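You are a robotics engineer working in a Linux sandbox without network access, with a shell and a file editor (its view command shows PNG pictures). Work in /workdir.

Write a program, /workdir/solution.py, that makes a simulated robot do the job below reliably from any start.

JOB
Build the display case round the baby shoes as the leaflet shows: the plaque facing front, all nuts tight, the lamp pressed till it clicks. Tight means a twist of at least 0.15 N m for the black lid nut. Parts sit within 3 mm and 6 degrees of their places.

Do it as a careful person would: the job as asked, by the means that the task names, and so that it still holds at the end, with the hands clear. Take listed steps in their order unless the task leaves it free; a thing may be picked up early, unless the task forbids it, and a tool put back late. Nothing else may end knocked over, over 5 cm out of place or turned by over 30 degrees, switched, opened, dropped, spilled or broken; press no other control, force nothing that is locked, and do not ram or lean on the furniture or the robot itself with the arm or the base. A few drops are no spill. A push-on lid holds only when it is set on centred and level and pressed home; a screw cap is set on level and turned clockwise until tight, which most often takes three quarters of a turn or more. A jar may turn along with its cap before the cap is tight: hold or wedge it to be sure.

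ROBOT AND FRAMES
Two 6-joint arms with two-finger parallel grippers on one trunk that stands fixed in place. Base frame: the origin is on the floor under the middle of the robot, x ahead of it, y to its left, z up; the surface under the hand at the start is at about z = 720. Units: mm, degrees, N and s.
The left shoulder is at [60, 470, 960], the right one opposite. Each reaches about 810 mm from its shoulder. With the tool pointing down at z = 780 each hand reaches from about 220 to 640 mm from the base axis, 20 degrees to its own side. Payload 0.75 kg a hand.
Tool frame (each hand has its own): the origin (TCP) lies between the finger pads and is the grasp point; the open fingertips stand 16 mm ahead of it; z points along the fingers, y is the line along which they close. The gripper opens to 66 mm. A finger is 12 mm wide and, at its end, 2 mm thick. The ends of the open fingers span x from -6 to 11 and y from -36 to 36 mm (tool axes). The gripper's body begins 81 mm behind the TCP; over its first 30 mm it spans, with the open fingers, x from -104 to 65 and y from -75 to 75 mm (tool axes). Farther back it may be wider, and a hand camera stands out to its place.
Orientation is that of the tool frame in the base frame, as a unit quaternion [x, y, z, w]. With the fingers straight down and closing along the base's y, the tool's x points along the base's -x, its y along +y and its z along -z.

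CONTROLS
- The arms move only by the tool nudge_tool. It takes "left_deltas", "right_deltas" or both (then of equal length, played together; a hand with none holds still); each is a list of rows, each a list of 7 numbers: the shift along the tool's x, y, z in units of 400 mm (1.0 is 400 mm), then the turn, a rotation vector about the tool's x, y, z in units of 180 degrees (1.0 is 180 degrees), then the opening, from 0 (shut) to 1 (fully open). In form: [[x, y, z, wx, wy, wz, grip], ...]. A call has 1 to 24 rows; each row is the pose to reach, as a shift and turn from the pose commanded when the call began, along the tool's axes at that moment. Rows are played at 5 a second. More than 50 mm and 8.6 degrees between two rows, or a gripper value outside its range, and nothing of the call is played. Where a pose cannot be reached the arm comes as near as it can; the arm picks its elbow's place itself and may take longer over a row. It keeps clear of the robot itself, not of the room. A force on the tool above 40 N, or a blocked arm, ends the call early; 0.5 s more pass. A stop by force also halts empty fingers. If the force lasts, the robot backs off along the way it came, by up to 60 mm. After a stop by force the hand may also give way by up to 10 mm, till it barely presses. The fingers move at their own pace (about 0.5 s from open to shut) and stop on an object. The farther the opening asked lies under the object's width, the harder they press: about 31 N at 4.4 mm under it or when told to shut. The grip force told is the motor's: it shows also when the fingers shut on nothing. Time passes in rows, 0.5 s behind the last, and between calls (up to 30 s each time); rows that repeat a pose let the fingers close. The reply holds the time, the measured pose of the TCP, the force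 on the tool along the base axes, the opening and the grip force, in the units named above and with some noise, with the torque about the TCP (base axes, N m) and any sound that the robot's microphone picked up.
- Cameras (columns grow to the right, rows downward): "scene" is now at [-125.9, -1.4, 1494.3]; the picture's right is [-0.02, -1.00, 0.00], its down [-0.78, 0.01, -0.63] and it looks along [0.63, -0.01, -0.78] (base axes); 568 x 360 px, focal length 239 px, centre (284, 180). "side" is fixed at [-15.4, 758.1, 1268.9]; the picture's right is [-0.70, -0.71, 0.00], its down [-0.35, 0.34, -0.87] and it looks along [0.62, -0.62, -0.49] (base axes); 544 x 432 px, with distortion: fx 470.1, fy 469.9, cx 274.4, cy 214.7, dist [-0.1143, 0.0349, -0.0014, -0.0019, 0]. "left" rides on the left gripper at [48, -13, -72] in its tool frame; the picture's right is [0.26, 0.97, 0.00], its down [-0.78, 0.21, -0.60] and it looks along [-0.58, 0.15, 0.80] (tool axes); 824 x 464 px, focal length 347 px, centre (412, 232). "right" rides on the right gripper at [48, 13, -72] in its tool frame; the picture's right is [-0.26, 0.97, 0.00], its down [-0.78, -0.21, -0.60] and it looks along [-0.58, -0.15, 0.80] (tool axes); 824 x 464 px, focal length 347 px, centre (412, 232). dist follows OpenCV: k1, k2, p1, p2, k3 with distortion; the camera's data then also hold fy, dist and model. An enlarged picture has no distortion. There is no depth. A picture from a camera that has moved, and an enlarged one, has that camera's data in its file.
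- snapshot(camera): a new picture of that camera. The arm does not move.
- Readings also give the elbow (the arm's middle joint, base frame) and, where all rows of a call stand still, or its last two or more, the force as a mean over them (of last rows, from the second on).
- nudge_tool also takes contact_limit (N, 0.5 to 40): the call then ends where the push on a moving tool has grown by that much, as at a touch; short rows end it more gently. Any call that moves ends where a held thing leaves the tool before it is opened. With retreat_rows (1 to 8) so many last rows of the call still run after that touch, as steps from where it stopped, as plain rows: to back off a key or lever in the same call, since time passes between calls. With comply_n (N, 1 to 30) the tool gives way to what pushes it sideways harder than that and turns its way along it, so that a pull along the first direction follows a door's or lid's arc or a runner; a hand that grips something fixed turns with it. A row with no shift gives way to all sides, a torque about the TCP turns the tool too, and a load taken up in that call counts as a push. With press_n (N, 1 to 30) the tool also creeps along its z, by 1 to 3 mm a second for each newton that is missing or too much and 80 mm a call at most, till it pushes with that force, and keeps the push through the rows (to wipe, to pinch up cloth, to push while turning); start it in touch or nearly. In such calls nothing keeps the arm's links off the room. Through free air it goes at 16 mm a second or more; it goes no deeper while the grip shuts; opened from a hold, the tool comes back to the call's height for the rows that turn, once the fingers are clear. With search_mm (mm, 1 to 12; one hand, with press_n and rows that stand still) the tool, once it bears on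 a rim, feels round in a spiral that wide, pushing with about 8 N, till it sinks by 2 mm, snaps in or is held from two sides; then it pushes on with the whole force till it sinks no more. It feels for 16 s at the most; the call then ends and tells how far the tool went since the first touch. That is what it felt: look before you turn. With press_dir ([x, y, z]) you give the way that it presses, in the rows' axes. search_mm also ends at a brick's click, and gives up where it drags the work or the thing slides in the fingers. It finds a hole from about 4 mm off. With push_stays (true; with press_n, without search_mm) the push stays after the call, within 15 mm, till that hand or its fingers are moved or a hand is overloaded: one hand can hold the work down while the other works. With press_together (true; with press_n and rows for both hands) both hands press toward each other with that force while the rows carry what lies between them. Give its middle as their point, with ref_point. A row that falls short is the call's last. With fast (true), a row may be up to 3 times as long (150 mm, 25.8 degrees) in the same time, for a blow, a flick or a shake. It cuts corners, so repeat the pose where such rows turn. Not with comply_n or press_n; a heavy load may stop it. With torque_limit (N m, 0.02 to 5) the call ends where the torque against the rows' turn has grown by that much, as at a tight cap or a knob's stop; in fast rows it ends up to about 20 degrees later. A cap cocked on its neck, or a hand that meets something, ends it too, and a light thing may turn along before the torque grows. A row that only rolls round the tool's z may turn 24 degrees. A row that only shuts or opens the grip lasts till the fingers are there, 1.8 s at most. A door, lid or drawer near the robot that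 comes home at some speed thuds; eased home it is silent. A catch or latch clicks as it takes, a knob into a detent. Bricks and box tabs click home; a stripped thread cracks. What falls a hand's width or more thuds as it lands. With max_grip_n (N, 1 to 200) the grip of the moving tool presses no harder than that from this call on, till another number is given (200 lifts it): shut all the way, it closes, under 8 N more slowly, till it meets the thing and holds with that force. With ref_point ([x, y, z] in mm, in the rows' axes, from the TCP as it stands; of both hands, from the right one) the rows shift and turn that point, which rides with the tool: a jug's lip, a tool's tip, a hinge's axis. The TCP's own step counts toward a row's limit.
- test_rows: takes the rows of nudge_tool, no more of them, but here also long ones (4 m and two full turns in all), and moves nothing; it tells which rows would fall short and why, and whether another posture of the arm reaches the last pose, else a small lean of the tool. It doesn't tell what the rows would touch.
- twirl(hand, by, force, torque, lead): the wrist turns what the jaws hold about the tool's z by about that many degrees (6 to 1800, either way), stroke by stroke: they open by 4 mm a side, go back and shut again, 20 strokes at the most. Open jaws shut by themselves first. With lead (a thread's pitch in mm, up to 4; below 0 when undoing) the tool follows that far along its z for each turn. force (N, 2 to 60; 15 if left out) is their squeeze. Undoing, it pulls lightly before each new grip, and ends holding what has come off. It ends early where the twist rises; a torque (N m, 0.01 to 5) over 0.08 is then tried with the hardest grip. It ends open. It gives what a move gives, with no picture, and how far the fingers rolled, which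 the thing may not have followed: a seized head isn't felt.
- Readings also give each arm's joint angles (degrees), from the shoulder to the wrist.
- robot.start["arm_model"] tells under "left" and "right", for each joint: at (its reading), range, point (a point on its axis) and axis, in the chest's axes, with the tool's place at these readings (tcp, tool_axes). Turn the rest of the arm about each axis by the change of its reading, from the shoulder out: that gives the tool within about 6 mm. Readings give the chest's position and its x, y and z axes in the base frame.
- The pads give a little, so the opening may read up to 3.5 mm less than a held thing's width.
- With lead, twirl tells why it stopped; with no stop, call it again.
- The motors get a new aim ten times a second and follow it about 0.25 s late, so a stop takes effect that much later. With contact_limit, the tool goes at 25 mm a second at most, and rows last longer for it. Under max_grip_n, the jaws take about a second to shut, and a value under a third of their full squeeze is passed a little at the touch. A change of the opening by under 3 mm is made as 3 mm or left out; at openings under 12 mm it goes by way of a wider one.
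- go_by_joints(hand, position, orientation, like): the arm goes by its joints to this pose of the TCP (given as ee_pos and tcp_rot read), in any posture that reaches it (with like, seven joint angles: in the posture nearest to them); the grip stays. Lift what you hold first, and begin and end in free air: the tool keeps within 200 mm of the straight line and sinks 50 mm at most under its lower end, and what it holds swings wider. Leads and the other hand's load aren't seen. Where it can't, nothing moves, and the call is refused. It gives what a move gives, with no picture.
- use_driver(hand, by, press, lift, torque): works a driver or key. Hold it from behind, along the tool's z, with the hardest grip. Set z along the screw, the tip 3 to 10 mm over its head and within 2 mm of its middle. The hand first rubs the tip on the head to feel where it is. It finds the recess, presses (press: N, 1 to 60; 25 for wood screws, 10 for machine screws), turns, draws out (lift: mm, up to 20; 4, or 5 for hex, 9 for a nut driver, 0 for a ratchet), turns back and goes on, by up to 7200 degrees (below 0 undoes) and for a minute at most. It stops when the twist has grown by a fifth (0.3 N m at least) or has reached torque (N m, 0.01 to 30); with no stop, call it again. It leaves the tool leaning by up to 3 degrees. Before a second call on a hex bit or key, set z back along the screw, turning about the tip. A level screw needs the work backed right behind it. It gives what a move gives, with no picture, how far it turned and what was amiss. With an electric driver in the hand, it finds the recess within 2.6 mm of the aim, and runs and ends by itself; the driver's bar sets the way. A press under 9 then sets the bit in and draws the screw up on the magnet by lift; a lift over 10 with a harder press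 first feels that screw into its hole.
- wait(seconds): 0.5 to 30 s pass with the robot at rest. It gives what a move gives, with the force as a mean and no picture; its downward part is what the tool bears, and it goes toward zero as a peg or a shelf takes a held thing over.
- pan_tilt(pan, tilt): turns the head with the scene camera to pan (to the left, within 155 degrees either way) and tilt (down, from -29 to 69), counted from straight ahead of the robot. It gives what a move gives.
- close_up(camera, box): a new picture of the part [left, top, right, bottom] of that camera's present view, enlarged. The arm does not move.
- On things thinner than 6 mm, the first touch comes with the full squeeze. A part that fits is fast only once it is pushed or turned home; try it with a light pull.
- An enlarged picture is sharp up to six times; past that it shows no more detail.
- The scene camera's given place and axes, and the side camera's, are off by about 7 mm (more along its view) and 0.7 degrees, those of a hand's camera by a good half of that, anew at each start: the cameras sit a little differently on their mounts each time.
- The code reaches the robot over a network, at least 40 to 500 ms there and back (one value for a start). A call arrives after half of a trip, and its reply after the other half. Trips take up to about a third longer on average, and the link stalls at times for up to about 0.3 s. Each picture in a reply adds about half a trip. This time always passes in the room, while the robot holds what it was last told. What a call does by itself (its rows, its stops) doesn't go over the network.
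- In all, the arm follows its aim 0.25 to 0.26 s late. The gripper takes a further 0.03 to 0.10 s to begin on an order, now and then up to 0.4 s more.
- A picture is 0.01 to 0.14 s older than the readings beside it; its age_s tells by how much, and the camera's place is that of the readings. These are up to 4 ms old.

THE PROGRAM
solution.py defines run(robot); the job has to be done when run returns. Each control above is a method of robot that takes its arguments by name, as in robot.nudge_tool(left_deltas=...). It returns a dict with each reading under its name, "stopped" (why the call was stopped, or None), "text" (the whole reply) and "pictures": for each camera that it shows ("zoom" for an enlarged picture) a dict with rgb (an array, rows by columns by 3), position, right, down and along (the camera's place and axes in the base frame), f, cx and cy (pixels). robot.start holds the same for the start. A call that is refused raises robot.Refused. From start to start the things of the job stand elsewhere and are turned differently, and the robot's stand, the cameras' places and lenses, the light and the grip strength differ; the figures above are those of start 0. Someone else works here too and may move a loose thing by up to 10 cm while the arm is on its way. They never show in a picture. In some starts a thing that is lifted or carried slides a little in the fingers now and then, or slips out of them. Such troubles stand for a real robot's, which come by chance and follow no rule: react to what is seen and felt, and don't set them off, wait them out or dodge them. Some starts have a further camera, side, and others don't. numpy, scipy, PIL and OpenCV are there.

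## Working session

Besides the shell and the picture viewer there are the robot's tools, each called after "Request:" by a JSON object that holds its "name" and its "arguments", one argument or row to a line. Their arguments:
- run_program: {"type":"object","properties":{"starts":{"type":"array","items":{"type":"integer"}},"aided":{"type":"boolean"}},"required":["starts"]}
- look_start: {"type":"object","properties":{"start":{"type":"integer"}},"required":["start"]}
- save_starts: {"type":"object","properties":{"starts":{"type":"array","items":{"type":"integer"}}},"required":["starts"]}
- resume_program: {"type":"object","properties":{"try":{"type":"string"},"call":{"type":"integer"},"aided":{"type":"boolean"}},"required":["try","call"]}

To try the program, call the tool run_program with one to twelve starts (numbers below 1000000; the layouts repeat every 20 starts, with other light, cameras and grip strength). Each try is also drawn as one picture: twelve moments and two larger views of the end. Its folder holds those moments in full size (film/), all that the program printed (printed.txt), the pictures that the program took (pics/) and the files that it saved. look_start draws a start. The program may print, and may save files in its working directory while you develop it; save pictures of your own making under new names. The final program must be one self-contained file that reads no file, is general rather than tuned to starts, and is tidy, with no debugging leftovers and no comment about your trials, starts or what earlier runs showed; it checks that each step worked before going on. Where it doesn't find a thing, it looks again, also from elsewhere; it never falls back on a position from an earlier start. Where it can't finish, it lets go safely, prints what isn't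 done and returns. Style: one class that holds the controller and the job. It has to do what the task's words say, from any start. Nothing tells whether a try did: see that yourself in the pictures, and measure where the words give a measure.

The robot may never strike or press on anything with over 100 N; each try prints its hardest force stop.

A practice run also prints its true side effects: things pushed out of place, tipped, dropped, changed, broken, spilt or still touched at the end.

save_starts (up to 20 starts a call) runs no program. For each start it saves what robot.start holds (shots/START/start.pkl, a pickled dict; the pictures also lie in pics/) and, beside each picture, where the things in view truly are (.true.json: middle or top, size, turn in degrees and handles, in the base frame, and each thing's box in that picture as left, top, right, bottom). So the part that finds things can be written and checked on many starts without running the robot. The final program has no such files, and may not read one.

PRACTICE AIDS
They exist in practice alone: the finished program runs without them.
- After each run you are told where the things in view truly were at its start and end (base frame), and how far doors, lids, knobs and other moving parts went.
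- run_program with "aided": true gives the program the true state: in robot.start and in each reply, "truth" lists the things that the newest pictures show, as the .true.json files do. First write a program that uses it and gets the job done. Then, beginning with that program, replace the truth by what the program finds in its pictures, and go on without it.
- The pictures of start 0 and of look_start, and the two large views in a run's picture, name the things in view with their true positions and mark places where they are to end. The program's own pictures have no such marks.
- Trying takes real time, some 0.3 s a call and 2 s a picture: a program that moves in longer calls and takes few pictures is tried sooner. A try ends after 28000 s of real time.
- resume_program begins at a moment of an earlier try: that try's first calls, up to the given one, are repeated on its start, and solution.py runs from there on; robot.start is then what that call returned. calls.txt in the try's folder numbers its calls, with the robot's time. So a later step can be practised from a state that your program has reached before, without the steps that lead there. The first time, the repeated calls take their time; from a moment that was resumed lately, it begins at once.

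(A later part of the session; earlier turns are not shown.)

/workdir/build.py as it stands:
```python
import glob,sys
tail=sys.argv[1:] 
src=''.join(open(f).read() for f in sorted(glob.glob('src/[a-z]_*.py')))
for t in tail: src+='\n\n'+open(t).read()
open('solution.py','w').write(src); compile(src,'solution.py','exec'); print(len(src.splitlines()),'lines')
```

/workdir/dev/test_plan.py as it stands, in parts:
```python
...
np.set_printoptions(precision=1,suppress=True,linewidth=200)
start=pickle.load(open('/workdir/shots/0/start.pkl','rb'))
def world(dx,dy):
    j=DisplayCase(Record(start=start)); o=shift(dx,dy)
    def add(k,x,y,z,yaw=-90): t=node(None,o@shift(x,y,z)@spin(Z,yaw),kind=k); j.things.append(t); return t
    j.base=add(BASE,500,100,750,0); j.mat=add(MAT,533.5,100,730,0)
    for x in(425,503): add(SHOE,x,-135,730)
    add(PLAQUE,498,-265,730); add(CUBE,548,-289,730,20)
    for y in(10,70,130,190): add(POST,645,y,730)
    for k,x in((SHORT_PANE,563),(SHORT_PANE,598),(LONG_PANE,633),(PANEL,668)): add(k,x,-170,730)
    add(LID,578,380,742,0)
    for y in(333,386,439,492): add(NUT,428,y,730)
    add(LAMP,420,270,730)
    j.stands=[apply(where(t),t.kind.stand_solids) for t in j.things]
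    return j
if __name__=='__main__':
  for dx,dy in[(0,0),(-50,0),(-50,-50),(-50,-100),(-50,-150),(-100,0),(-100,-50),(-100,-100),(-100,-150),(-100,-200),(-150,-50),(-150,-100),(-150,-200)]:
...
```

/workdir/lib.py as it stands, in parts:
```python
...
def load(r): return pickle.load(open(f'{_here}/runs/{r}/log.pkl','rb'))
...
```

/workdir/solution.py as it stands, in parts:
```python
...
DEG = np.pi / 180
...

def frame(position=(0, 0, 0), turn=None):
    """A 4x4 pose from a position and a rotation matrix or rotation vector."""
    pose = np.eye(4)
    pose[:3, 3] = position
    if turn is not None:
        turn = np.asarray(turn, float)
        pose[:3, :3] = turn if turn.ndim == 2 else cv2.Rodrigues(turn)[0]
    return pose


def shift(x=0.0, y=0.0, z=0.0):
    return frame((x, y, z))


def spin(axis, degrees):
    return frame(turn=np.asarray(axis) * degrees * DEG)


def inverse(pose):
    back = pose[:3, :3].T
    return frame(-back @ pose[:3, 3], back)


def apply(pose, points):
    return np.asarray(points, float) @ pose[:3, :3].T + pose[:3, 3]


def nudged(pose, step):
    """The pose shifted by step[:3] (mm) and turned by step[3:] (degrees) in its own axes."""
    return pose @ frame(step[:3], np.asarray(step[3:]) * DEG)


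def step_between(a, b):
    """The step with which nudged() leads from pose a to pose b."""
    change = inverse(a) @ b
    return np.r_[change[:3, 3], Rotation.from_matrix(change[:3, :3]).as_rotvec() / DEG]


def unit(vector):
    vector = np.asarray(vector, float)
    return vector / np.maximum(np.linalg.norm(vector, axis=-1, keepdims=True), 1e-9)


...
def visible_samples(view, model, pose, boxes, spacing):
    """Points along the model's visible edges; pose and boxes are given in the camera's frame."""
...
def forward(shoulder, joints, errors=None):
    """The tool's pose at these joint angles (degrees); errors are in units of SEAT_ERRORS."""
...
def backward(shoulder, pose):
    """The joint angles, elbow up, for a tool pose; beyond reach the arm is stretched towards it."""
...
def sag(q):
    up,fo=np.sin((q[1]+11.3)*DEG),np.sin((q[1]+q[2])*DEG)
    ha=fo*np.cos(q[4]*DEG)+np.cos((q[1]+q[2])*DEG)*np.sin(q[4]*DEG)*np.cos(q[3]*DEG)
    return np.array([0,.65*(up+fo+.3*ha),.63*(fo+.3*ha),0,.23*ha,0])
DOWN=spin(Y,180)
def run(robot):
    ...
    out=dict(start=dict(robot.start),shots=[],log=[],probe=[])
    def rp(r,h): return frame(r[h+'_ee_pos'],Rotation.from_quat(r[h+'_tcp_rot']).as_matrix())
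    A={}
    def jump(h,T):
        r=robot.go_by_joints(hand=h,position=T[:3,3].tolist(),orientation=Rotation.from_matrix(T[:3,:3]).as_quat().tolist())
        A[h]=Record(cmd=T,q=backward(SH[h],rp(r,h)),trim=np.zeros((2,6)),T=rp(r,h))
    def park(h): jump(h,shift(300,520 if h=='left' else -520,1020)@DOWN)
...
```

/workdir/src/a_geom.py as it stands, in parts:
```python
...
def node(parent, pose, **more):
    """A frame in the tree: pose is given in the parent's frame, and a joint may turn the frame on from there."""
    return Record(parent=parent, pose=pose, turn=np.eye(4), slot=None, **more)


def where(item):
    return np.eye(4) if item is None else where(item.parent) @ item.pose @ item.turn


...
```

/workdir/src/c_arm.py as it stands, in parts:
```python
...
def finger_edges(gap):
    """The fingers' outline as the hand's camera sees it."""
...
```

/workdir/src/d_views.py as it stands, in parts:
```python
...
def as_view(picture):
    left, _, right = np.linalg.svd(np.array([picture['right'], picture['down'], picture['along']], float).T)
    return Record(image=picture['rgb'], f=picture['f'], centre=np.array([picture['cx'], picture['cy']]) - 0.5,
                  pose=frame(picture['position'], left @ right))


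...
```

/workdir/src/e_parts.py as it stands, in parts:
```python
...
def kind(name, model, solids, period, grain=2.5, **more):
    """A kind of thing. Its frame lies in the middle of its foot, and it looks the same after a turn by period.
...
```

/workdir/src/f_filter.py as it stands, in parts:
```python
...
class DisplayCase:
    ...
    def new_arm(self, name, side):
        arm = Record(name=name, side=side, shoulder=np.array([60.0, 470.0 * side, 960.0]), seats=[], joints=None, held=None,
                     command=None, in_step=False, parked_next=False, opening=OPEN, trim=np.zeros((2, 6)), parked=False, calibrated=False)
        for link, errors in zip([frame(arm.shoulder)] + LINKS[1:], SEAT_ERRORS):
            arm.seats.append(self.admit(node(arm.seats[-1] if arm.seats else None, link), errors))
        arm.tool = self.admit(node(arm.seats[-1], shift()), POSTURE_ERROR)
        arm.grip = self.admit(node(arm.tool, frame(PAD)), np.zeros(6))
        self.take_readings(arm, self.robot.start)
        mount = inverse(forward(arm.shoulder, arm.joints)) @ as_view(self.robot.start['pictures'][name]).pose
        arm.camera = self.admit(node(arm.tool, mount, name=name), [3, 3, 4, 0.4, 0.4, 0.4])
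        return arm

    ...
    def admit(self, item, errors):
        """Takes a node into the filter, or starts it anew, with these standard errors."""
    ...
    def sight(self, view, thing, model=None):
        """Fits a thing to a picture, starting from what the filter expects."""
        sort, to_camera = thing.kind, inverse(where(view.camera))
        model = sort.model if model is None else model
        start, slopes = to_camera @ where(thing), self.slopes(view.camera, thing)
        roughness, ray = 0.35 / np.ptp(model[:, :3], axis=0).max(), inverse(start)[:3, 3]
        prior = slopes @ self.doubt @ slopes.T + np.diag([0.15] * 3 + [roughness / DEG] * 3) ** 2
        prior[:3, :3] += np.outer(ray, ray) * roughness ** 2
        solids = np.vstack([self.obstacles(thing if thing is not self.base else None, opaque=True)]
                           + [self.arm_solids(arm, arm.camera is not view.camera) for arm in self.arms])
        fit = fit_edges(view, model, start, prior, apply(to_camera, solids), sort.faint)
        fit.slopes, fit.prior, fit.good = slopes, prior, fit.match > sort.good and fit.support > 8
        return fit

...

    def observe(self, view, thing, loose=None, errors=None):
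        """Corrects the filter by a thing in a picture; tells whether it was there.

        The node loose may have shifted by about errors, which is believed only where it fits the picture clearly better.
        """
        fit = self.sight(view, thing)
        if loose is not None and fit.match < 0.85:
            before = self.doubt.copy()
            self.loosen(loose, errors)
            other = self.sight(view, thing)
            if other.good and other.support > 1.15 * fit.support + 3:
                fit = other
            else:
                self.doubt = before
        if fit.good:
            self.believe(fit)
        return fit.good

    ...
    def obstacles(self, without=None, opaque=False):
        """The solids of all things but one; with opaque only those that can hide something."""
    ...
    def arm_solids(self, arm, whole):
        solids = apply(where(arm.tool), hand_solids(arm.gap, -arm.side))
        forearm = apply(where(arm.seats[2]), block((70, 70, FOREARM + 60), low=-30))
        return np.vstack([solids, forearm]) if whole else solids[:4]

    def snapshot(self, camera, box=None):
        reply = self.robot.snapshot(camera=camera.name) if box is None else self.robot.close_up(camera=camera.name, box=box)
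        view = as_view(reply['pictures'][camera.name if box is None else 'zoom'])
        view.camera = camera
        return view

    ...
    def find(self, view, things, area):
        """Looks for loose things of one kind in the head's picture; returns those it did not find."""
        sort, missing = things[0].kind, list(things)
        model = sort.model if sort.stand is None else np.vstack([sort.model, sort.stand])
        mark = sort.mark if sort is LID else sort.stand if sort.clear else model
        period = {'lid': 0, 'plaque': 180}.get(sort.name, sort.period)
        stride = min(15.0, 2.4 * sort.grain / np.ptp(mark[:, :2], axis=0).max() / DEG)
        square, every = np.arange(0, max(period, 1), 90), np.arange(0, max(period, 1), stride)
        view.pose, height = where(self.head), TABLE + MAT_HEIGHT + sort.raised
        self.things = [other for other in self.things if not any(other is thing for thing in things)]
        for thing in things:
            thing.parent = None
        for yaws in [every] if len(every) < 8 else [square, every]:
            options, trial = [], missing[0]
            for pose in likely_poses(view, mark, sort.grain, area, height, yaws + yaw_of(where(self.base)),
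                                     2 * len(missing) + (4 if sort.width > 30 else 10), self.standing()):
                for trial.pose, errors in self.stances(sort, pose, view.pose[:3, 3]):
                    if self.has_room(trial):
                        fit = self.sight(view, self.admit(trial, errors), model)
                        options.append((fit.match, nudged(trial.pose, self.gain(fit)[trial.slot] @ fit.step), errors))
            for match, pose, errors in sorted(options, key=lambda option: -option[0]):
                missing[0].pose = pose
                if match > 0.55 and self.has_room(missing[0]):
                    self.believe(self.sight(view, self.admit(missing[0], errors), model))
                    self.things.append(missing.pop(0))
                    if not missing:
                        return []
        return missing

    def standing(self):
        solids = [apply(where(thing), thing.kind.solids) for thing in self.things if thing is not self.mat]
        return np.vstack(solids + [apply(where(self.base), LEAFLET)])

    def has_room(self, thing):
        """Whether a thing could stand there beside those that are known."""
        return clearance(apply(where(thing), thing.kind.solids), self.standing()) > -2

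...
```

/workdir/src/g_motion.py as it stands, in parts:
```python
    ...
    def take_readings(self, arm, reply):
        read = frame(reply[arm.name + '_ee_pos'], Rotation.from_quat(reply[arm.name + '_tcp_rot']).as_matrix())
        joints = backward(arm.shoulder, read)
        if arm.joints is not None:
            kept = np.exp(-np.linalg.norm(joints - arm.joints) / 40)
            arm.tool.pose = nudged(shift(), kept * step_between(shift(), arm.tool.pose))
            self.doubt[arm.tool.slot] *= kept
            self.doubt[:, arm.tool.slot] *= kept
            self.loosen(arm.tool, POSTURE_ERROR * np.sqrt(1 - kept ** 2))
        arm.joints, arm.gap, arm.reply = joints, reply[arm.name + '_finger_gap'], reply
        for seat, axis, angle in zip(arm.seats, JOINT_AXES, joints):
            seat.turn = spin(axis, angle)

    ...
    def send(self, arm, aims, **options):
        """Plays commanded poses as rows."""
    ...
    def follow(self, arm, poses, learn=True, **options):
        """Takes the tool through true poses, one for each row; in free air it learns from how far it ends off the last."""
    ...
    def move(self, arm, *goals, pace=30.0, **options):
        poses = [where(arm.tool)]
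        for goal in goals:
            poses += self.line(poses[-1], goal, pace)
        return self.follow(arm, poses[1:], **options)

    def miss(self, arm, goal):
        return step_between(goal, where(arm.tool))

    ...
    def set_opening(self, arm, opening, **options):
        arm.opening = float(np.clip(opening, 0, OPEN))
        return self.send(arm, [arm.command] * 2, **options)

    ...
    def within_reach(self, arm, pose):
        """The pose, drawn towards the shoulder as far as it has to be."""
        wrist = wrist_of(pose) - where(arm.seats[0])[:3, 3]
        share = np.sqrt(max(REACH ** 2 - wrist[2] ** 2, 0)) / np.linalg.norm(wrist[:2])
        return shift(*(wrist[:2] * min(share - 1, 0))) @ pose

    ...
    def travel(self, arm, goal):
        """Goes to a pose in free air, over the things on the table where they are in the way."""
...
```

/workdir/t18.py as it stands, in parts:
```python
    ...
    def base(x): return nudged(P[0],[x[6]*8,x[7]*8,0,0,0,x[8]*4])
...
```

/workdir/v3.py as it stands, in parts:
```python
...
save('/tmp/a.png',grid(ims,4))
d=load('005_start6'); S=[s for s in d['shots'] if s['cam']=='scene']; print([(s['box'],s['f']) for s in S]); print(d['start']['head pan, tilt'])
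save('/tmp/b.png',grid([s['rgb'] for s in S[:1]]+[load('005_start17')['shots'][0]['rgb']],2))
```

```bash
cd /workdir && python3 - <<'E'
s=open('src/f_filter.py').read()
s=s.replace('''                if match > 0.55 and self.has_room(missing[0]):
                    self.believe(self.sight(view, self.admit(missing[0], errors), model))
                    self.things.append(missing.pop(0))
                    if not missing:
                        return []
''','''                fit = self.sight(view, self.admit(missing[0], errors), model) if match > 0.55 and self.has_room(missing[0]) else None
                if fit is not None and fit.match > 0.55:
                    self.believe(fit)
                    self.things.append(missing.pop(0))
                    if not missing:
                        return []
''').replace("self.standing()) > -2","self.standing()) > 0").replace("view.pose, height = where(self.head),","view.pose, height = where(view.camera),").replace("Looks for loose things of one kind in the head's picture","Looks for loose things of one kind in a picture")
open('src/f_filter.py','w').write(s)
E
cat > src/i_skills.py <<'E'

    # ------------------------------------------------------------ skills

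    def calibrate(self, arm):
        """Measures the camera against the fingers, and the arm against the base."""
        if arm.calibrated:
            return
        fingers = node(arm.tool, shift(), kind=kind('fingers', finger_edges(OPEN), [NOTHING], 360))
        toward = unit(np.r_[where(self.base)[:2, 3] - arm.shoulder[:2], 0])
        heading, seen = np.arctan2(toward[1], toward[0]) / DEG, 0
        for back, height, yaw, tilt, opening in ((170, 190, 0, 0, OPEN), (90, 150, 50, -5, 40), (20, 170, 150, -25, 24), (110, 150, -55, 10, OPEN)):
            yaw = heading + yaw * arm.side
            arm.opening = opening
            self.travel(arm, frame(where(self.base)[:3, 3] - back * toward + height * Z) @ spin(Z, yaw) @ spin(Y, -tilt) @ DOWN)
            view = self.snapshot(arm.camera)
            self.observe(view, fingers, model=finger_edges(arm.gap))
            seen += self.observe(view, self.base)
        if seen < 2:
            raise RuntimeError(f'the {arm.name} hand does not see the base')
        arm.calibrated = True

    def look(self, arm, *things):
        """Takes a picture with the hand's camera; tells for each thing whether it was there."""
        view = self.snapshot(arm.camera)
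        self.observe(view, self.base, self.base, [3, 3, 0, 0, 0, 1.5])
        return [self.observe(view, thing, arm.grip, [3, 0.3, 3, 1, 6, 1]) if thing is arm.held
                else self.observe(view, thing, thing, [4, 4, 1, 2, 2, 6]) for thing in things]

    def settle(self, arm, goal, tolerance=1.0, tries=2):
        for _ in range(tries):
            if np.linalg.norm(self.miss(arm, goal)[:3]) > tolerance:
                self.follow(arm, [goal])

    def reach_for(self, arm, thing, grasp, opening, distances):
        """Brings the open fingers round a thing, looking at it from these distances on the way."""
        arm.opening = OPEN if thing.parent is None else opening
        self.travel(arm, where(thing) @ grasp @ shift(z=-distances[0]))
        for distance in distances[1:] + (None,):
            if not self.look(arm, thing)[0]:
                return False
            arm.opening = opening
            if distance is not None:
                self.move(arm, where(thing) @ grasp @ shift(z=-distance), pace=20)
        goal = where(thing) @ grasp
        self.move(arm, goal @ shift(z=-7), pace=14)
        self.move(arm, goal, pace=8)
        self.settle(arm, goal, 1.3, 1)
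        return True

    def close_on(self, arm, thing, grasp):
        """Shuts the fingers; tells whether they hold the thing."""
        self.set_opening(arm, 0)
        in_hand = inverse(where(arm.tool)) @ where(thing)
        width = thing.kind.width
        if not max(width * 0.85 - 3.5, 0.8) < arm.gap < width * 1.45 + 2:
            return False
        thing.parent, thing.pose = arm.grip, frame(-PAD) @ inverse(grasp)
        off = step_between(shift(), frame(-PAD) @ in_hand @ grasp @ frame(PAD))
        arm.grip.pose = nudged(frame(PAD), off * [1, 0, 1, 0, 1, 0])
        self.admit(thing, np.zeros(6))
        self.admit(arm.grip, [1.0, 0.4, 1.0, 1.0, 2.0, 1.0 if thing.kind.period else 0.1])
        arm.held = thing
        return True

    def holds(self, arm):
        return arm.gap > max(arm.held.kind.width * 0.7 - 3.5, 0.8)

    def in_hand(self, arm):
        """The tool's pose in the frame of the thing that it holds."""
        return inverse(arm.grip.pose @ arm.held.pose)

    def let_go(self, arm, parent, errors):
        thing, arm.held = arm.held, None
        thing.parent, thing.pose = parent, inverse(where(parent)) @ where(thing)
        self.admit(thing, errors)

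    def pick(self, plan):
        arm, thing = plan.arm, plan.thing
        self.calibrate(arm)
        above = thing.kind.solids[..., 2].max() - plan.grasp[2, 3] + 28
        if not self.reach_for(arm, thing, plan.grasp, plan.opening, (above + 45, above)):
            raise RuntimeError(f'the {thing.kind.name} is not where it was')
        if not self.close_on(arm, thing, plan.grasp):
            raise RuntimeError(f'the fingers missed the {thing.kind.name}')
        self.move(arm, self.within_reach(arm, shift(z=35) @ where(arm.tool)), pace=10)
        self.look(arm, thing)

    def pass_on(self, giver, passing):
        taker, thing = passing.arm, giver.held
        self.travel(giver, passing.meeting @ self.in_hand(giver))
        self.look(giver, thing)
        opening = min(thing.kind.width + 20, OPEN)
        if not self.reach_for(taker, thing, passing.grasp, opening, (60, 35)) or not self.close_on(taker, thing, passing.grasp):
            raise RuntimeError(f'the {thing.kind.name} was not passed on')
        giver.held = None
        self.set_opening(giver, opening)
        self.move(giver, self.within_reach(giver, where(giver.tool) @ shift(z=-60)), pace=20)
        self.park(giver)
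        self.look(taker, thing)

    def over(self, arm, seat, height):
        """The tool's pose when the thing that it holds is at this height over its seat."""
        return where(self.base) @ shift(z=height) @ seat @ self.in_hand(arm)

    def offset(self, thing, seat):
        """The step from a seat to where the thing is, in the base's axes."""
        upright = frame(seat[:3, 3])
        return step_between(where(self.base) @ upright, where(thing) @ inverse(seat) @ upright)

    def press(self, arm, force, rows=2, **options):
        """Pushes straight down."""
        down = -where(arm.tool)[2, :3]
        return self.send(arm, [arm.command] * rows, press_n=force, press_dir=down.tolist(), **options)

    def insert(self, arm, spot, seat):
        thing = arm.held
        self.travel(arm, self.over(arm, seat, spot.depth + 30))
        self.look(arm, thing)
        self.move(arm, self.within_reach(arm, self.over(arm, seat, spot.depth + 11)), pace=8)
        self.look(arm, thing)
        self.move(arm, self.over(arm, seat, spot.depth + 6), pace=8)
        self.move(arm, self.over(arm, seat, spot.depth + 3), pace=8)
        self.settle(arm, self.over(arm, seat, spot.depth + 2.5), 0.9)
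        self.note('before', self.offset(thing, seat))
        if spot.depth > 4:
            self.press(arm, 8, search_mm=3)
        else:
            self.move(arm, self.over(arm, seat, -5), pace=3, learn=False)
        self.note('after', self.offset(thing, seat))
        if spot.depth > 10 and 3 < self.offset(thing, seat)[2] < spot.depth - 3:
            self.move(arm, self.over(arm, seat, -8), pace=8, learn=False)
            self.note('down', self.offset(thing, seat))
        self.look(arm, thing)
        self.note('seen', self.offset(thing, seat))

    def release(self, arm, seat):
        thing = arm.held
        self.set_opening(arm, arm.gap + 9)
        self.let_go(arm, self.base, [1.5, 1.5, 1.5, 1.5, 1.5, 2])
        above = thing.kind.solids[..., 2].max() - (inverse(where(thing)) @ where(arm.tool))[2, 3] + 36
        self.move(arm, self.within_reach(arm, where(arm.tool) @ shift(z=-above)), pace=14, learn=False)
        self.set_opening(arm, max(arm.opening, 40))
        self.look(arm, thing)
        self.note('released', self.offset(thing, seat))

    # ------------------------------------------------------------ the job

    def fill(self, spot):
        while spot.thing is None:
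            plan = self.plan([thing for thing in self.things if thing.kind is spot.kind and thing.parent is None], spot)
            if plan is None:
                raise RuntimeError(f'no way to bring a {spot.kind.name} to its place')
            arm = plan.arm
            if plan.passing is not None:
                self.calibrate(plan.passing.arm)
            self.pick(plan)
            if plan.passing is not None:
                self.pass_on(arm, plan.passing)
                arm = plan.passing.arm
            self.insert(arm, plan.spot, plan.seat)
            self.release(arm, plan.seat)
            if plan.spot is spot:
                spot.thing = plan.thing
            else:
                plan.thing.parent, plan.thing.pose = None, where(plan.thing)
E
python3 - <<'E'
s=open('/workdir/src/f_filter.py').read()
s=s.replace("def observe(self, view, thing, loose=None, errors=None):","def observe(self, view, thing, loose=None, errors=None, model=None):").replace("        fit = self.sight(view, thing)\n        if loose is not None and fit.match < 0.85:","        fit = self.sight(view, thing, model)\n        if loose is not None and fit.match < 0.8:").replace("other = self.sight(view, thing)","other = self.sight(view, thing, model)")
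s=s.replace("+ [self.arm_solids(arm, arm.camera is not view.camera) for arm in self.arms])","+ [self.arm_solids(arm, arm.camera is not view.camera) for arm in self.arms if thing.parent is not arm.tool])")
open('/workdir/src/f_filter.py','w').write(s)
E
cat > dev/log.py <<'E'
import pickle,time,os,traceback
np.set_printoptions(precision=1,suppress=True,linewidth=220)
class Spy:
    def __init__(s,robot,job): s.r,s.job,s.n,s.t=robot,job,0,0; s.start=robot.start; s.Refused=robot.Refused
    def __getattr__(s,name):
        def call(**kw):
            r=getattr(s.r,name)(**kw); s.n+=1; s.t=r.get('time_s',s.t)
            extra={k:v for k,v in kw.items() if k not in('left_deltas','right_deltas','position','orientation','press_dir','camera','box')}
            if name not in('snapshot','close_up'):
                txt=' | '.join(l for l in r['text'].splitlines() if l.strip() and not l.startswith(('time_s','left_','right_','chest','head pan')))
                if r['stopped'] or 'press_n' in kw or name=='twirl' or 'sound' in r['text'].lower() or 'torque_limit' in kw: s.job.note('   CALL',name,extra,'stopped',r['stopped'],txt[:500])
            return r
        return call
class Dev(DisplayCase):
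    def __init__(s,robot):
        s.f=open('log.txt','w'); os.makedirs('ov',exist_ok=True); s.robot=Spy(robot,s); s.cur=None; s.kept=[]
        super().__init__(s.robot)
    def note(s,*a):
        print(f'[{s.robot.n} t{s.robot.t:.0f}]',*[np.round(x,2) if isinstance(x,(float,np.floating)) else x for x in a],file=s.f,flush=True)
    def snapshot(s,camera,box=None):
        v=super().snapshot(camera,box); v.n=s.robot.n; return v
    def sight(s,view,thing,model=None):
        f=super().sight(view,thing,model); f.view,f.thing,f.model=view,thing,thing.kind.model if model is None else model; s.last=f; return f
    def believe(s,fit): s.last=fit; super().believe(fit)
    def observe(s,view,thing,loose=None,errors=None,model=None):
        start=inverse(where(view.camera))@where(thing)
        ok=super().observe(view,thing,loose,errors,model); f=s.last
        s.note('     see',view.camera.name,thing.kind.name,'ok' if ok else 'NO',f'm{f.match:.2f} n{f.shown:.0f}',f.step,'sd',np.sqrt(np.diag(f.doubt)))
        if hasattr(view,'n'):
            to=inverse(where(view.camera))
            solids=apply(to,np.vstack([s.obstacles(thing if thing is not s.base else None,True)]+[s.arm_solids(a,a.camera is not view.camera) for a in s.arms if thing.parent is not a.tool]))
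            if s.cur is None or s.cur[0] is not view: s.cur=(view,np.ascontiguousarray(view.image[...,::-1]))
            im=s.cur[1]
            for u in visible_samples(view,f.model,f.pose,solids,5).pixels.round().astype(int): im[u[1]:u[1]+2,u[0]:u[0]+2]=((0,255,0) if thing is s.base else (255,255,0)) if ok else (0,0,255)
            cv2.putText(im,str(view.n),(4,20),0,.7,(255,0,255),2); cv2.imwrite(f'ov/{view.n:04d}.jpg',im,[1,85])
            s.kept.append(dict(n=view.n,f=view.f,centre=view.centre,name=thing.kind.name,start=start,prior=f.prior,pose=f.pose,ok=ok,match=f.match,solids=solids.astype(np.float32),held=any(a.held is thing for a in s.arms),cam=view.camera.name,gap=[a.gap for a in s.arms],tool=[to@where(a.tool) for a in s.arms]))
        return ok
    def plan(s,things,spot):
        p=super().plan(things,spot)
        if p: s.note('PLAN',spot.kind.name,spot.seats[0][:3,3],p.arm.name,'tilt',-np.degrees(np.arcsin(p.grasp[2,0])),'hold',apply(p.grasp,PAD),'cost',p.cost,'pass' if p.passing else '', 'relay' if p.spot is not spot else '')
        return p
    def close_on(s,arm,thing,grasp):
        m=s.miss(arm,where(thing)@grasp); ok=super().close_on(arm,thing,grasp); s.note('  close miss',m,'gap',arm.gap,'force',arm.reply[arm.name+'_grip_force'],ok); return ok
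    def finish(s):
        pickle.dump(s.kept,open('kept.pkl','wb')); s.note('END cpu',time.process_time())
def attempt(job,spots):
    job.survey(); job.note('survey lost',[t.kind.name for t in job.lost],'base',where(job.base)[:3,3])
    for spot in spots:
        try: job.fill(spot)
        except Exception as e:
            job.note('FAIL',traceback.format_exc() if not isinstance(e,RuntimeError) else e); print('FAIL',spot.kind.name,e)
            if not isinstance(e,RuntimeError) or any(a.held is not None for a in job.arms): break
    try:
        for a in job.arms: job.park(a)
    finally: job.finish()
E
cat > dev/r1.py <<'E'
def run(robot):
    job=Dev(robot); S=job.steps
    attempt(job,S[0]+S[1]+S[2])
E
cat > dev/fake.py <<'E'
"""Smoke test without the simulator: ideal arm, no pictures."""
import sys,pickle,os
os.makedirs('/tmp/fake',exist_ok=True); os.chdir('/tmp/fake')
exec(compile(open('/workdir/solution.py').read(),'/workdir/solution.py','exec'))
W=open('/workdir/dev/test_plan.py').read(); start=pickle.load(open('/workdir/shots/0/start.pkl','rb'))
class Fake:
    Refused=ValueError
    def __init__(s):
        s.start=start; s.cmd={h:frame(start[h+'_ee_pos'],Rotation.from_quat(start[h+'_tcp_rot']).as_matrix()) for h in('left','right')}; s.gap=dict(left=66,right=66); s.t=0; s.prev={}
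    def rep(s):
        r=dict(time_s=s.t,stopped=None,text='')
        for h,T in s.cmd.items():
            sh=np.array([60,470 if h=='left' else -470,960.]); q=backward(sh,T); T=forward(sh,q+sag(q))
            r.update({h+'_ee_pos':T[:3,3],h+'_tcp_rot':Rotation.from_matrix(T[:3,:3]).as_quat(),h+'_finger_gap':s.gap[h],h+'_grip_force':0,h+'_force':[0,0,0],h+'_torque':[0,0,0]})
        return r
    def nudge_tool(s,**k):
        for h in s.cmd:
            rows=k.get(h+'_deltas')
            if rows:
                assert len(rows)<=24; last=s.cmd[h]
                for r in rows:
                    T=nudged(s.cmd[h],np.array(r[:6])*[400,400,400,180,180,180]); d=step_between(last,T); last=T
                    assert np.linalg.norm(d[:3])<=50 and np.linalg.norm(d[3:])<=8.6 and 0<=r[6]<=1,d
                s.cmd[h]=last; s.gap[h]=r[6]*66 or s.job.want; s.t+=.2*len(rows)+.8
        return s.rep()
    def go_by_joints(s,hand,position,orientation): s.cmd[hand]=frame(position,Rotation.from_quat(orientation).as_matrix()); s.t+=2; return s.rep()
    def twirl(s,**k): return s.rep()
    def wait(s,**k): return s.rep()
    def snapshot(s,camera): return dict(stopped=None,text='',pictures={camera:start['pictures'][camera]})
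    def close_up(s,camera,box): return dict(stopped=None,text='',pictures={'zoom':start['pictures'][camera]})
dx,dy=map(int,sys.argv[1:3])
def survey(j):
    for a in j.arms: j.park(a)
    DC=DisplayCase; g=dict(globals(),DisplayCase=lambda r:j); exec(W[W.index('def world'):W.index('if __name__')],g); g['world'](dx,dy); j.lost=[]
    j.head=j.admit(node(None,as_view(start['pictures']['scene']).pose,name='scene'),np.ones(6))
    for t in j.things: j.admit(t,np.ones(6))
Dev.survey=survey
_f=fit_edges
def fit_edges(view,model,start,doubt,solids,faint,tries=0):
    return Record(step=np.zeros(6),doubt=doubt*.5,pose=start,match=.9,support=50,shown=50,surprise=0)
_c=Dev.close_on
def co(s,arm,thing,grasp): s.want=thing.kind.width; fake.job=s; return _c(s,arm,thing,grasp)
Dev.close_on=co
fake=Fake(); run(fake); os.system('grep -v " see " log.txt | cut -c1-200 | tail -%s'%(sys.argv[3] if len(sys.argv)>3 else 30))
E
python3 build.py dev/log.py dev/r1.py && time python3 dev/fake.py -100 -100
```

```text
1321 lines
[103 t139] released [-0.5 -0.4  9.3 -0.1  0.1  0.1]
[103 t139] PLAN post [  70. -105.   -5.] right tilt -15.0 hold [ 0.   0.  56.5] cost 0.91  
[112 t152]   close miss [-0.5 -0.7  0.1  0.   0.  -0. ] gap 20.0 force 0 True
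[124 t170] before [-0.6 -0.8 97.  -0.1  0.3  0. ]
[125 t171]    CALL nudge_tool {'press_n': 8, 'search_mm': 3} stopped None 
[125 t171] after [-0.6 -0.8 97.  -0.1  0.3  0. ]
[126 t171] seen [-0.6 -0.8 97.  -0.1  0.3  0. ]
[130 t176] released [-0.6 -0.8 97.  -0.1  0.3  0. ]
[130 t176] PLAN post [ 70. 105.  -5.] left tilt -15.0 hold [ 0.   0.  56.5] cost 0.91  
[148 t208]   close miss [-0.7  0.7  0.6 -0.  -0.   0. ] gap 20.0 force 0 True
[160 t226] before [-1.5  1.2 96.   0.3  0.4 -0.1]
[161 t227]    CALL nudge_tool {'press_n': 8, 'search_mm': 3} stopped None 
[161 t227] after [-1.5  1.2 96.   0.3  0.4 -0.1]
[162 t227] seen [-1.5  1.2 96.   0.3  0.4 -0.1]
[166 t232] released [-1.5  1.2 96.   0.3  0.4 -0.1]
[166 t232] PLAN post [ -70. -105.   -5.] left tilt 35.0 hold [ 0.   0.  72.8] cost 5.59  
[176 t247]   close miss [-0.2  0.3 -0.  -0.  -0.   0. ] gap 20.0 force 0 True
[186 t257] before [ 0.9  1.4 96.9  0.3  0.   0. ]
[187 t258]    CALL nudge_tool {'press_n': 8, 'search_mm': 3} stopped None 
[187 t258] after [ 0.9  1.4 96.9  0.3  0.   0. ]
[188 t258] seen [ 0.9  1.4 96.9  0.3  0.   0. ]
[192 t262] released [ 0.9  1.4 96.9  0.3  0.   0. ]
[192 t262] PLAN post [-70. 105.  -5.] right tilt 35.0 hold [ 0.   0.  72.8] cost 5.42  
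[201 t279]   close miss [-0.2 -0.2 -0.   0.  -0.  -0. ] gap 20.0 force 0 True
[211 t290] before [ 0.3 -1.2 96.6 -0.3  0.1 -0. ]
[212 t291]    CALL nudge_tool {'press_n': 8, 'search_mm': 3} stopped None 
[212 t291] after [ 0.3 -1.2 96.6 -0.3  0.1 -0. ]
[213 t291] seen [ 0.3 -1.2 96.6 -0.3  0.1 -0. ]
[217 t295] released [ 0.3 -1.2 96.6 -0.3  0.1 -0. ]
[219 t302] END cpu 5.34
real	0m4.949s
user	0m5.281s
sys	0m0.112s
```

Request:
{"name": "run_program", "arguments": {
  "starts": [125,133,137,138]
}}

```text
start 125: the program ran to its end; ended at 397 s after 232 calls; force stops 0; side effects: none; picture: runs/011_start125/film.png
truly, at the start (base frame, mm): baby shoe middle [403.0, -235.0, 754.0], turned -90.0 degrees; baby shoe middle [325.0, -235.0, 754.0], turned -90.0 degrees; cedar cube middle [453.0, -402.0, 742.0], turned 21.0 degrees; brass plaque middle [398.0, -365.0, 746.0], turned -90.0 degrees; grooved corner post middle [545.0, 90.0, 771.0], turned -90.0 degrees; grooved corner post middle [545.0, 30.0, 771.0], turned -90.0 degrees; grooved corner post middle [545.0, -30.0, 771.0], turned -90.0 degrees; grooved corner post middle [545.0, -90.0, 771.0], turned -90.0 degrees; green back panel middle [568.0, -270.0, 768.0], turned -90.0 degrees; long clear pane middle [533.0, -270.0, 768.0], turned -90.0 degrees; short clear pane middle [498.0, -270.0, 768.0], turned -90.0 degrees; short clear pane middle [463.0, -270.0, 768.0], turned -90.0 degrees; clear case lid middle [478.0, 280.0, 751.0], turned -90.0 degrees; black lid nut middle [325.0, 373.0, 736.0], turned -90.0 degrees; black lid nut middle [328.0, 339.0, 736.0], turned -90.0 degrees; black lid nut middle [322.0, 300.0, 736.0], turned -135.0 degrees
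truly, at the end (base frame, mm): baby shoe middle [365.0, 26.0, 772.0], turned -91.0 degrees; baby shoe middle [430.0, 27.0, 773.0], turned -91.0 degrees; cedar cube middle [409.0, -55.0, 764.0], turned 96.0 degrees; brass plaque middle [360.0, -71.0, 760.0], turned 90.0 degrees; grooved corner post middle [468.0, 105.0, 788.0], turned -180.0 degrees; grooved corner post middle [328.0, 105.0, 788.0], turned 90.0 degrees; grooved corner post middle [328.0, -105.0, 788.0], turned -180.0 degrees; grooved corner post middle [468.0, -105.0, 788.0], turned 0.0 degrees; green back panel middle [568.0, -270.0, 768.0], turned -90.0 degrees; long clear pane middle [533.0, -270.0, 768.0], turned -90.0 degrees; short clear pane middle [498.0, -270.0, 768.0], turned -90.0 degrees; short clear pane middle [463.0, -270.0, 768.0], turned -90.0 degrees; clear case lid middle [478.0, 280.0, 751.0], turned -90.0 degrees; black lid nut middle [325.0, 373.0, 736.0], turned -90.0 degrees; black lid nut middle [328.0, 339.0, 736.0], turned -90.0 degrees; black lid nut middle [322.0, 300.0, 736.0], turned -135.0 degrees

start 133: the program ran to its end; ended at 403 s after 213 calls; force stops 0; side effects: none; picture: runs/011_start133/film.png
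truly, at the start (base frame, mm): baby shoe middle [403.0, -285.0, 754.0], turned -90.0 degrees; baby shoe middle [325.0, -285.0, 754.0], turned -90.0 degrees; cedar cube middle [313.0, -444.0, 742.0], turned 100.0 degrees; brass plaque middle [398.0, -415.0, 746.0], turned -90.0 degrees; grooved corner post middle [545.0, 40.0, 771.0], turned -90.0 degrees; grooved corner post middle [545.0, -20.0, 771.0], turned -90.0 degrees; grooved corner post middle [545.0, -80.0, 771.0], turned -90.0 degrees; grooved corner post middle [545.0, -140.0, 771.0], turned -90.0 degrees; green back panel middle [568.0, -320.0, 768.0], turned -90.0 degrees; long clear pane middle [533.0, -320.0, 768.0], turned -90.0 degrees; short clear pane middle [498.0, -320.0, 768.0], turned -90.0 degrees; short clear pane middle [463.0, -320.0, 768.0], turned -90.0 degrees; clear case lid middle [478.0, 230.0, 751.0], turned -90.0 degrees; black lid nut middle [328.0, 342.0, 736.0], turned -90.0 degrees; black lid nut middle [328.0, 289.0, 736.0], turned -90.0 degrees; black lid nut middle [311.0, 237.0, 736.0], turned -135.0 degrees
truly, at the end (base frame, mm): baby shoe middle [366.0, -27.0, 772.0], turned -94.0 degrees; baby shoe middle [430.0, -31.0, 772.0], turned -93.0 degrees; cedar cube middle [425.0, -121.0, 764.0], turned 177.0 degrees; brass plaque middle [360.0, -124.0, 760.0], turned 87.0 degrees; grooved corner post middle [329.0, 41.0, 877.0], turned -114.0 degrees; grooved corner post middle [545.0, -20.0, 771.0], turned -90.0 degrees; grooved corner post middle [322.0, -157.0, 788.0], turned 177.0 degrees; grooved corner post middle [462.0, -164.0, 793.0], turned 137.0 degrees; green back panel middle [568.0, -320.0, 768.0], turned -90.0 degrees; long clear pane middle [533.0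, -320.0, 768.0], turned -90.0 degrees; short clear pane middle [498.0, -320.0, 768.0], turned -90.0 degrees; short clear pane middle [463.0, -320.0, 768.0], turned -90.0 degrees; clear case lid middle [478.0, 230.0, 751.0], turned -90.0 degrees; black lid nut middle [328.0, 342.0, 736.0], turned -90.0 degrees; black lid nut middle [328.0, 289.0, 736.0], turned -90.0 degrees; black lid nut middle [311.0, 237.0, 736.0], turned -134.0 degrees
FAIL post the post is not where it was

start 137: the program ran to its end; ended at 363 s after 224 calls; force stops 0; side effects: none; picture: runs/011_start137/film.png
truly, at the start (base frame, mm): baby shoe middle [353.0, -235.0, 754.0], turned -90.0 degrees; baby shoe middle [275.0, -235.0, 754.0], turned -90.0 degrees; cedar cube middle [468.0, -130.0, 742.0], turned -86.0 degrees; brass plaque middle [348.0, -365.0, 746.0], turned -90.0 degrees; grooved corner post middle [495.0, 90.0, 771.0], turned -90.0 degrees; grooved corner post middle [495.0, 30.0, 771.0], turned -90.0 degrees; grooved corner post middle [495.0, -30.0, 771.0], turned -90.0 degrees; grooved corner post middle [495.0, -90.0, 771.0], turned -90.0 degrees; green back panel middle [518.0, -270.0, 768.0], turned -90.0 degrees; long clear pane middle [483.0, -270.0, 768.0], turned -90.0 degrees; short clear pane middle [448.0, -270.0, 768.0], turned -90.0 degrees; short clear pane middle [413.0, -270.0, 768.0], turned -90.0 degrees; clear case lid middle [428.0, 280.0, 751.0], turned -90.0 degrees; black lid nut middle [278.0, 392.0, 736.0], turned -90.0 degrees; black lid nut middle [278.0, 339.0, 736.0], turned -90.0 degrees; black lid nut middle [278.0, 286.0, 736.0], turned -90.0 degrees
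truly, at the end (base frame, mm): baby shoe middle [315.0, 27.0, 773.0], turned -91.0 degrees; baby shoe middle [380.0, 26.0, 772.0], turned -90.0 degrees; cedar cube middle [377.0, -70.0, 756.0], turned 90.0 degrees; brass plaque middle [311.0, -71.0, 760.0], turned 90.0 degrees; grooved corner post middle [418.0, 105.0, 788.0], turned 1.0 degrees; grooved corner post middle [279.0, 105.0, 788.0], turned 90.0 degrees; grooved corner post middle [278.0, -105.0, 788.0], turned 90.0 degrees; grooved corner post middle [418.0, -105.0, 788.0], turned -1.0 degrees; green back panel middle [518.0, -270.0, 768.0], turned -90.0 degrees; long clear pane middle [483.0, -270.0, 768.0], turned -90.0 degrees; short clear pane middle [448.0, -270.0, 768.0], turned -90.0 degrees; short clear pane middle [413.0, -270.0, 768.0], turned -90.0 degrees; clear case lid middle [428.0, 280.0, 751.0], turned -90.0 degrees; black lid nut middle [278.0, 392.0, 736.0], turned -90.0 degrees; black lid nut middle [278.0, 339.0, 736.0], turned -90.0 degrees; black lid nut middle [278.0, 286.0, 736.0], turned -90.0 degrees

start 138: the program ran to its end; ended at 438 s after 243 calls; force stops 1, the hardest at 44 N; side effects: none; picture: runs/011_start138/film.png
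truly, at the start (base frame, mm): baby shoe middle [453.0, -185.0, 754.0], turned -90.0 degrees; baby shoe middle [375.0, -185.0, 754.0], turned -90.0 degrees; cedar cube middle [510.0, -334.0, 742.0], turned 21.0 degrees; brass plaque middle [448.0, -315.0, 746.0], turned -90.0 degrees; grooved corner post middle [595.0, 140.0, 771.0], turned -90.0 degrees; grooved corner post middle [595.0, 80.0, 771.0], turned -90.0 degrees; grooved corner post middle [595.0, 20.0, 771.0], turned -90.0 degrees; grooved corner post middle [595.0, -40.0, 771.0], turned -90.0 degrees; green back panel middle [618.0, -220.0, 768.0], turned -90.0 degrees; long clear pane middle [583.0, -220.0, 768.0], turned -90.0 degrees; short clear pane middle [548.0, -220.0, 768.0], turned -90.0 degrees; short clear pane middle [513.0, -220.0, 768.0], turned -90.0 degrees; clear case lid middle [528.0, 330.0, 751.0], turned -90.0 degrees; black lid nut middle [367.0, 459.0, 736.0], turned 21.0 degrees; black lid nut middle [383.0, 398.0, 736.0], turned 100.0 degrees; black lid nut middle [365.0, 352.0, 736.0], turned 19.0 degrees
truly, at the end (base frame, mm): baby shoe middle [417.0, 80.0, 772.0], turned -91.0 degrees; baby shoe middle [481.0, 80.0, 774.0], turned -92.0 degrees; cedar cube middle [474.0, -20.0, 760.0], turned -91.0 degrees; brass plaque middle [410.0, -18.0, 760.0], turned 89.0 degrees; grooved corner post middle [590.0, 152.0, 740.0], turned 162.0 degrees; grooved corner post middle [375.0, -51.0, 788.0], turned 179.0 degrees; grooved corner post middle [380.0, 159.0, 788.0], turned 177.0 degrees; grooved corner post middle [515.0, -54.0, 788.0], turned -1.0 degrees; green back panel middle [618.0, -220.0, 768.0], turned -90.0 degrees; long clear pane middle [583.0, -220.0,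 768.0], turned -90.0 degrees; short clear pane middle [548.0, -220.0, 768.0], turned -90.0 degrees; short clear pane middle [513.0, -220.0, 768.0], turned -90.0 degrees; clear case lid middle [528.0, 330.0, 751.0], turned -90.0 degrees; black lid nut middle [367.0, 459.0, 736.0], turned 21.0 degrees; black lid nut middle [383.0, 398.0, 736.0], turned 101.0 degrees; black lid nut middle [365.0, 352.0, 736.0], turned 19.0 degrees
```

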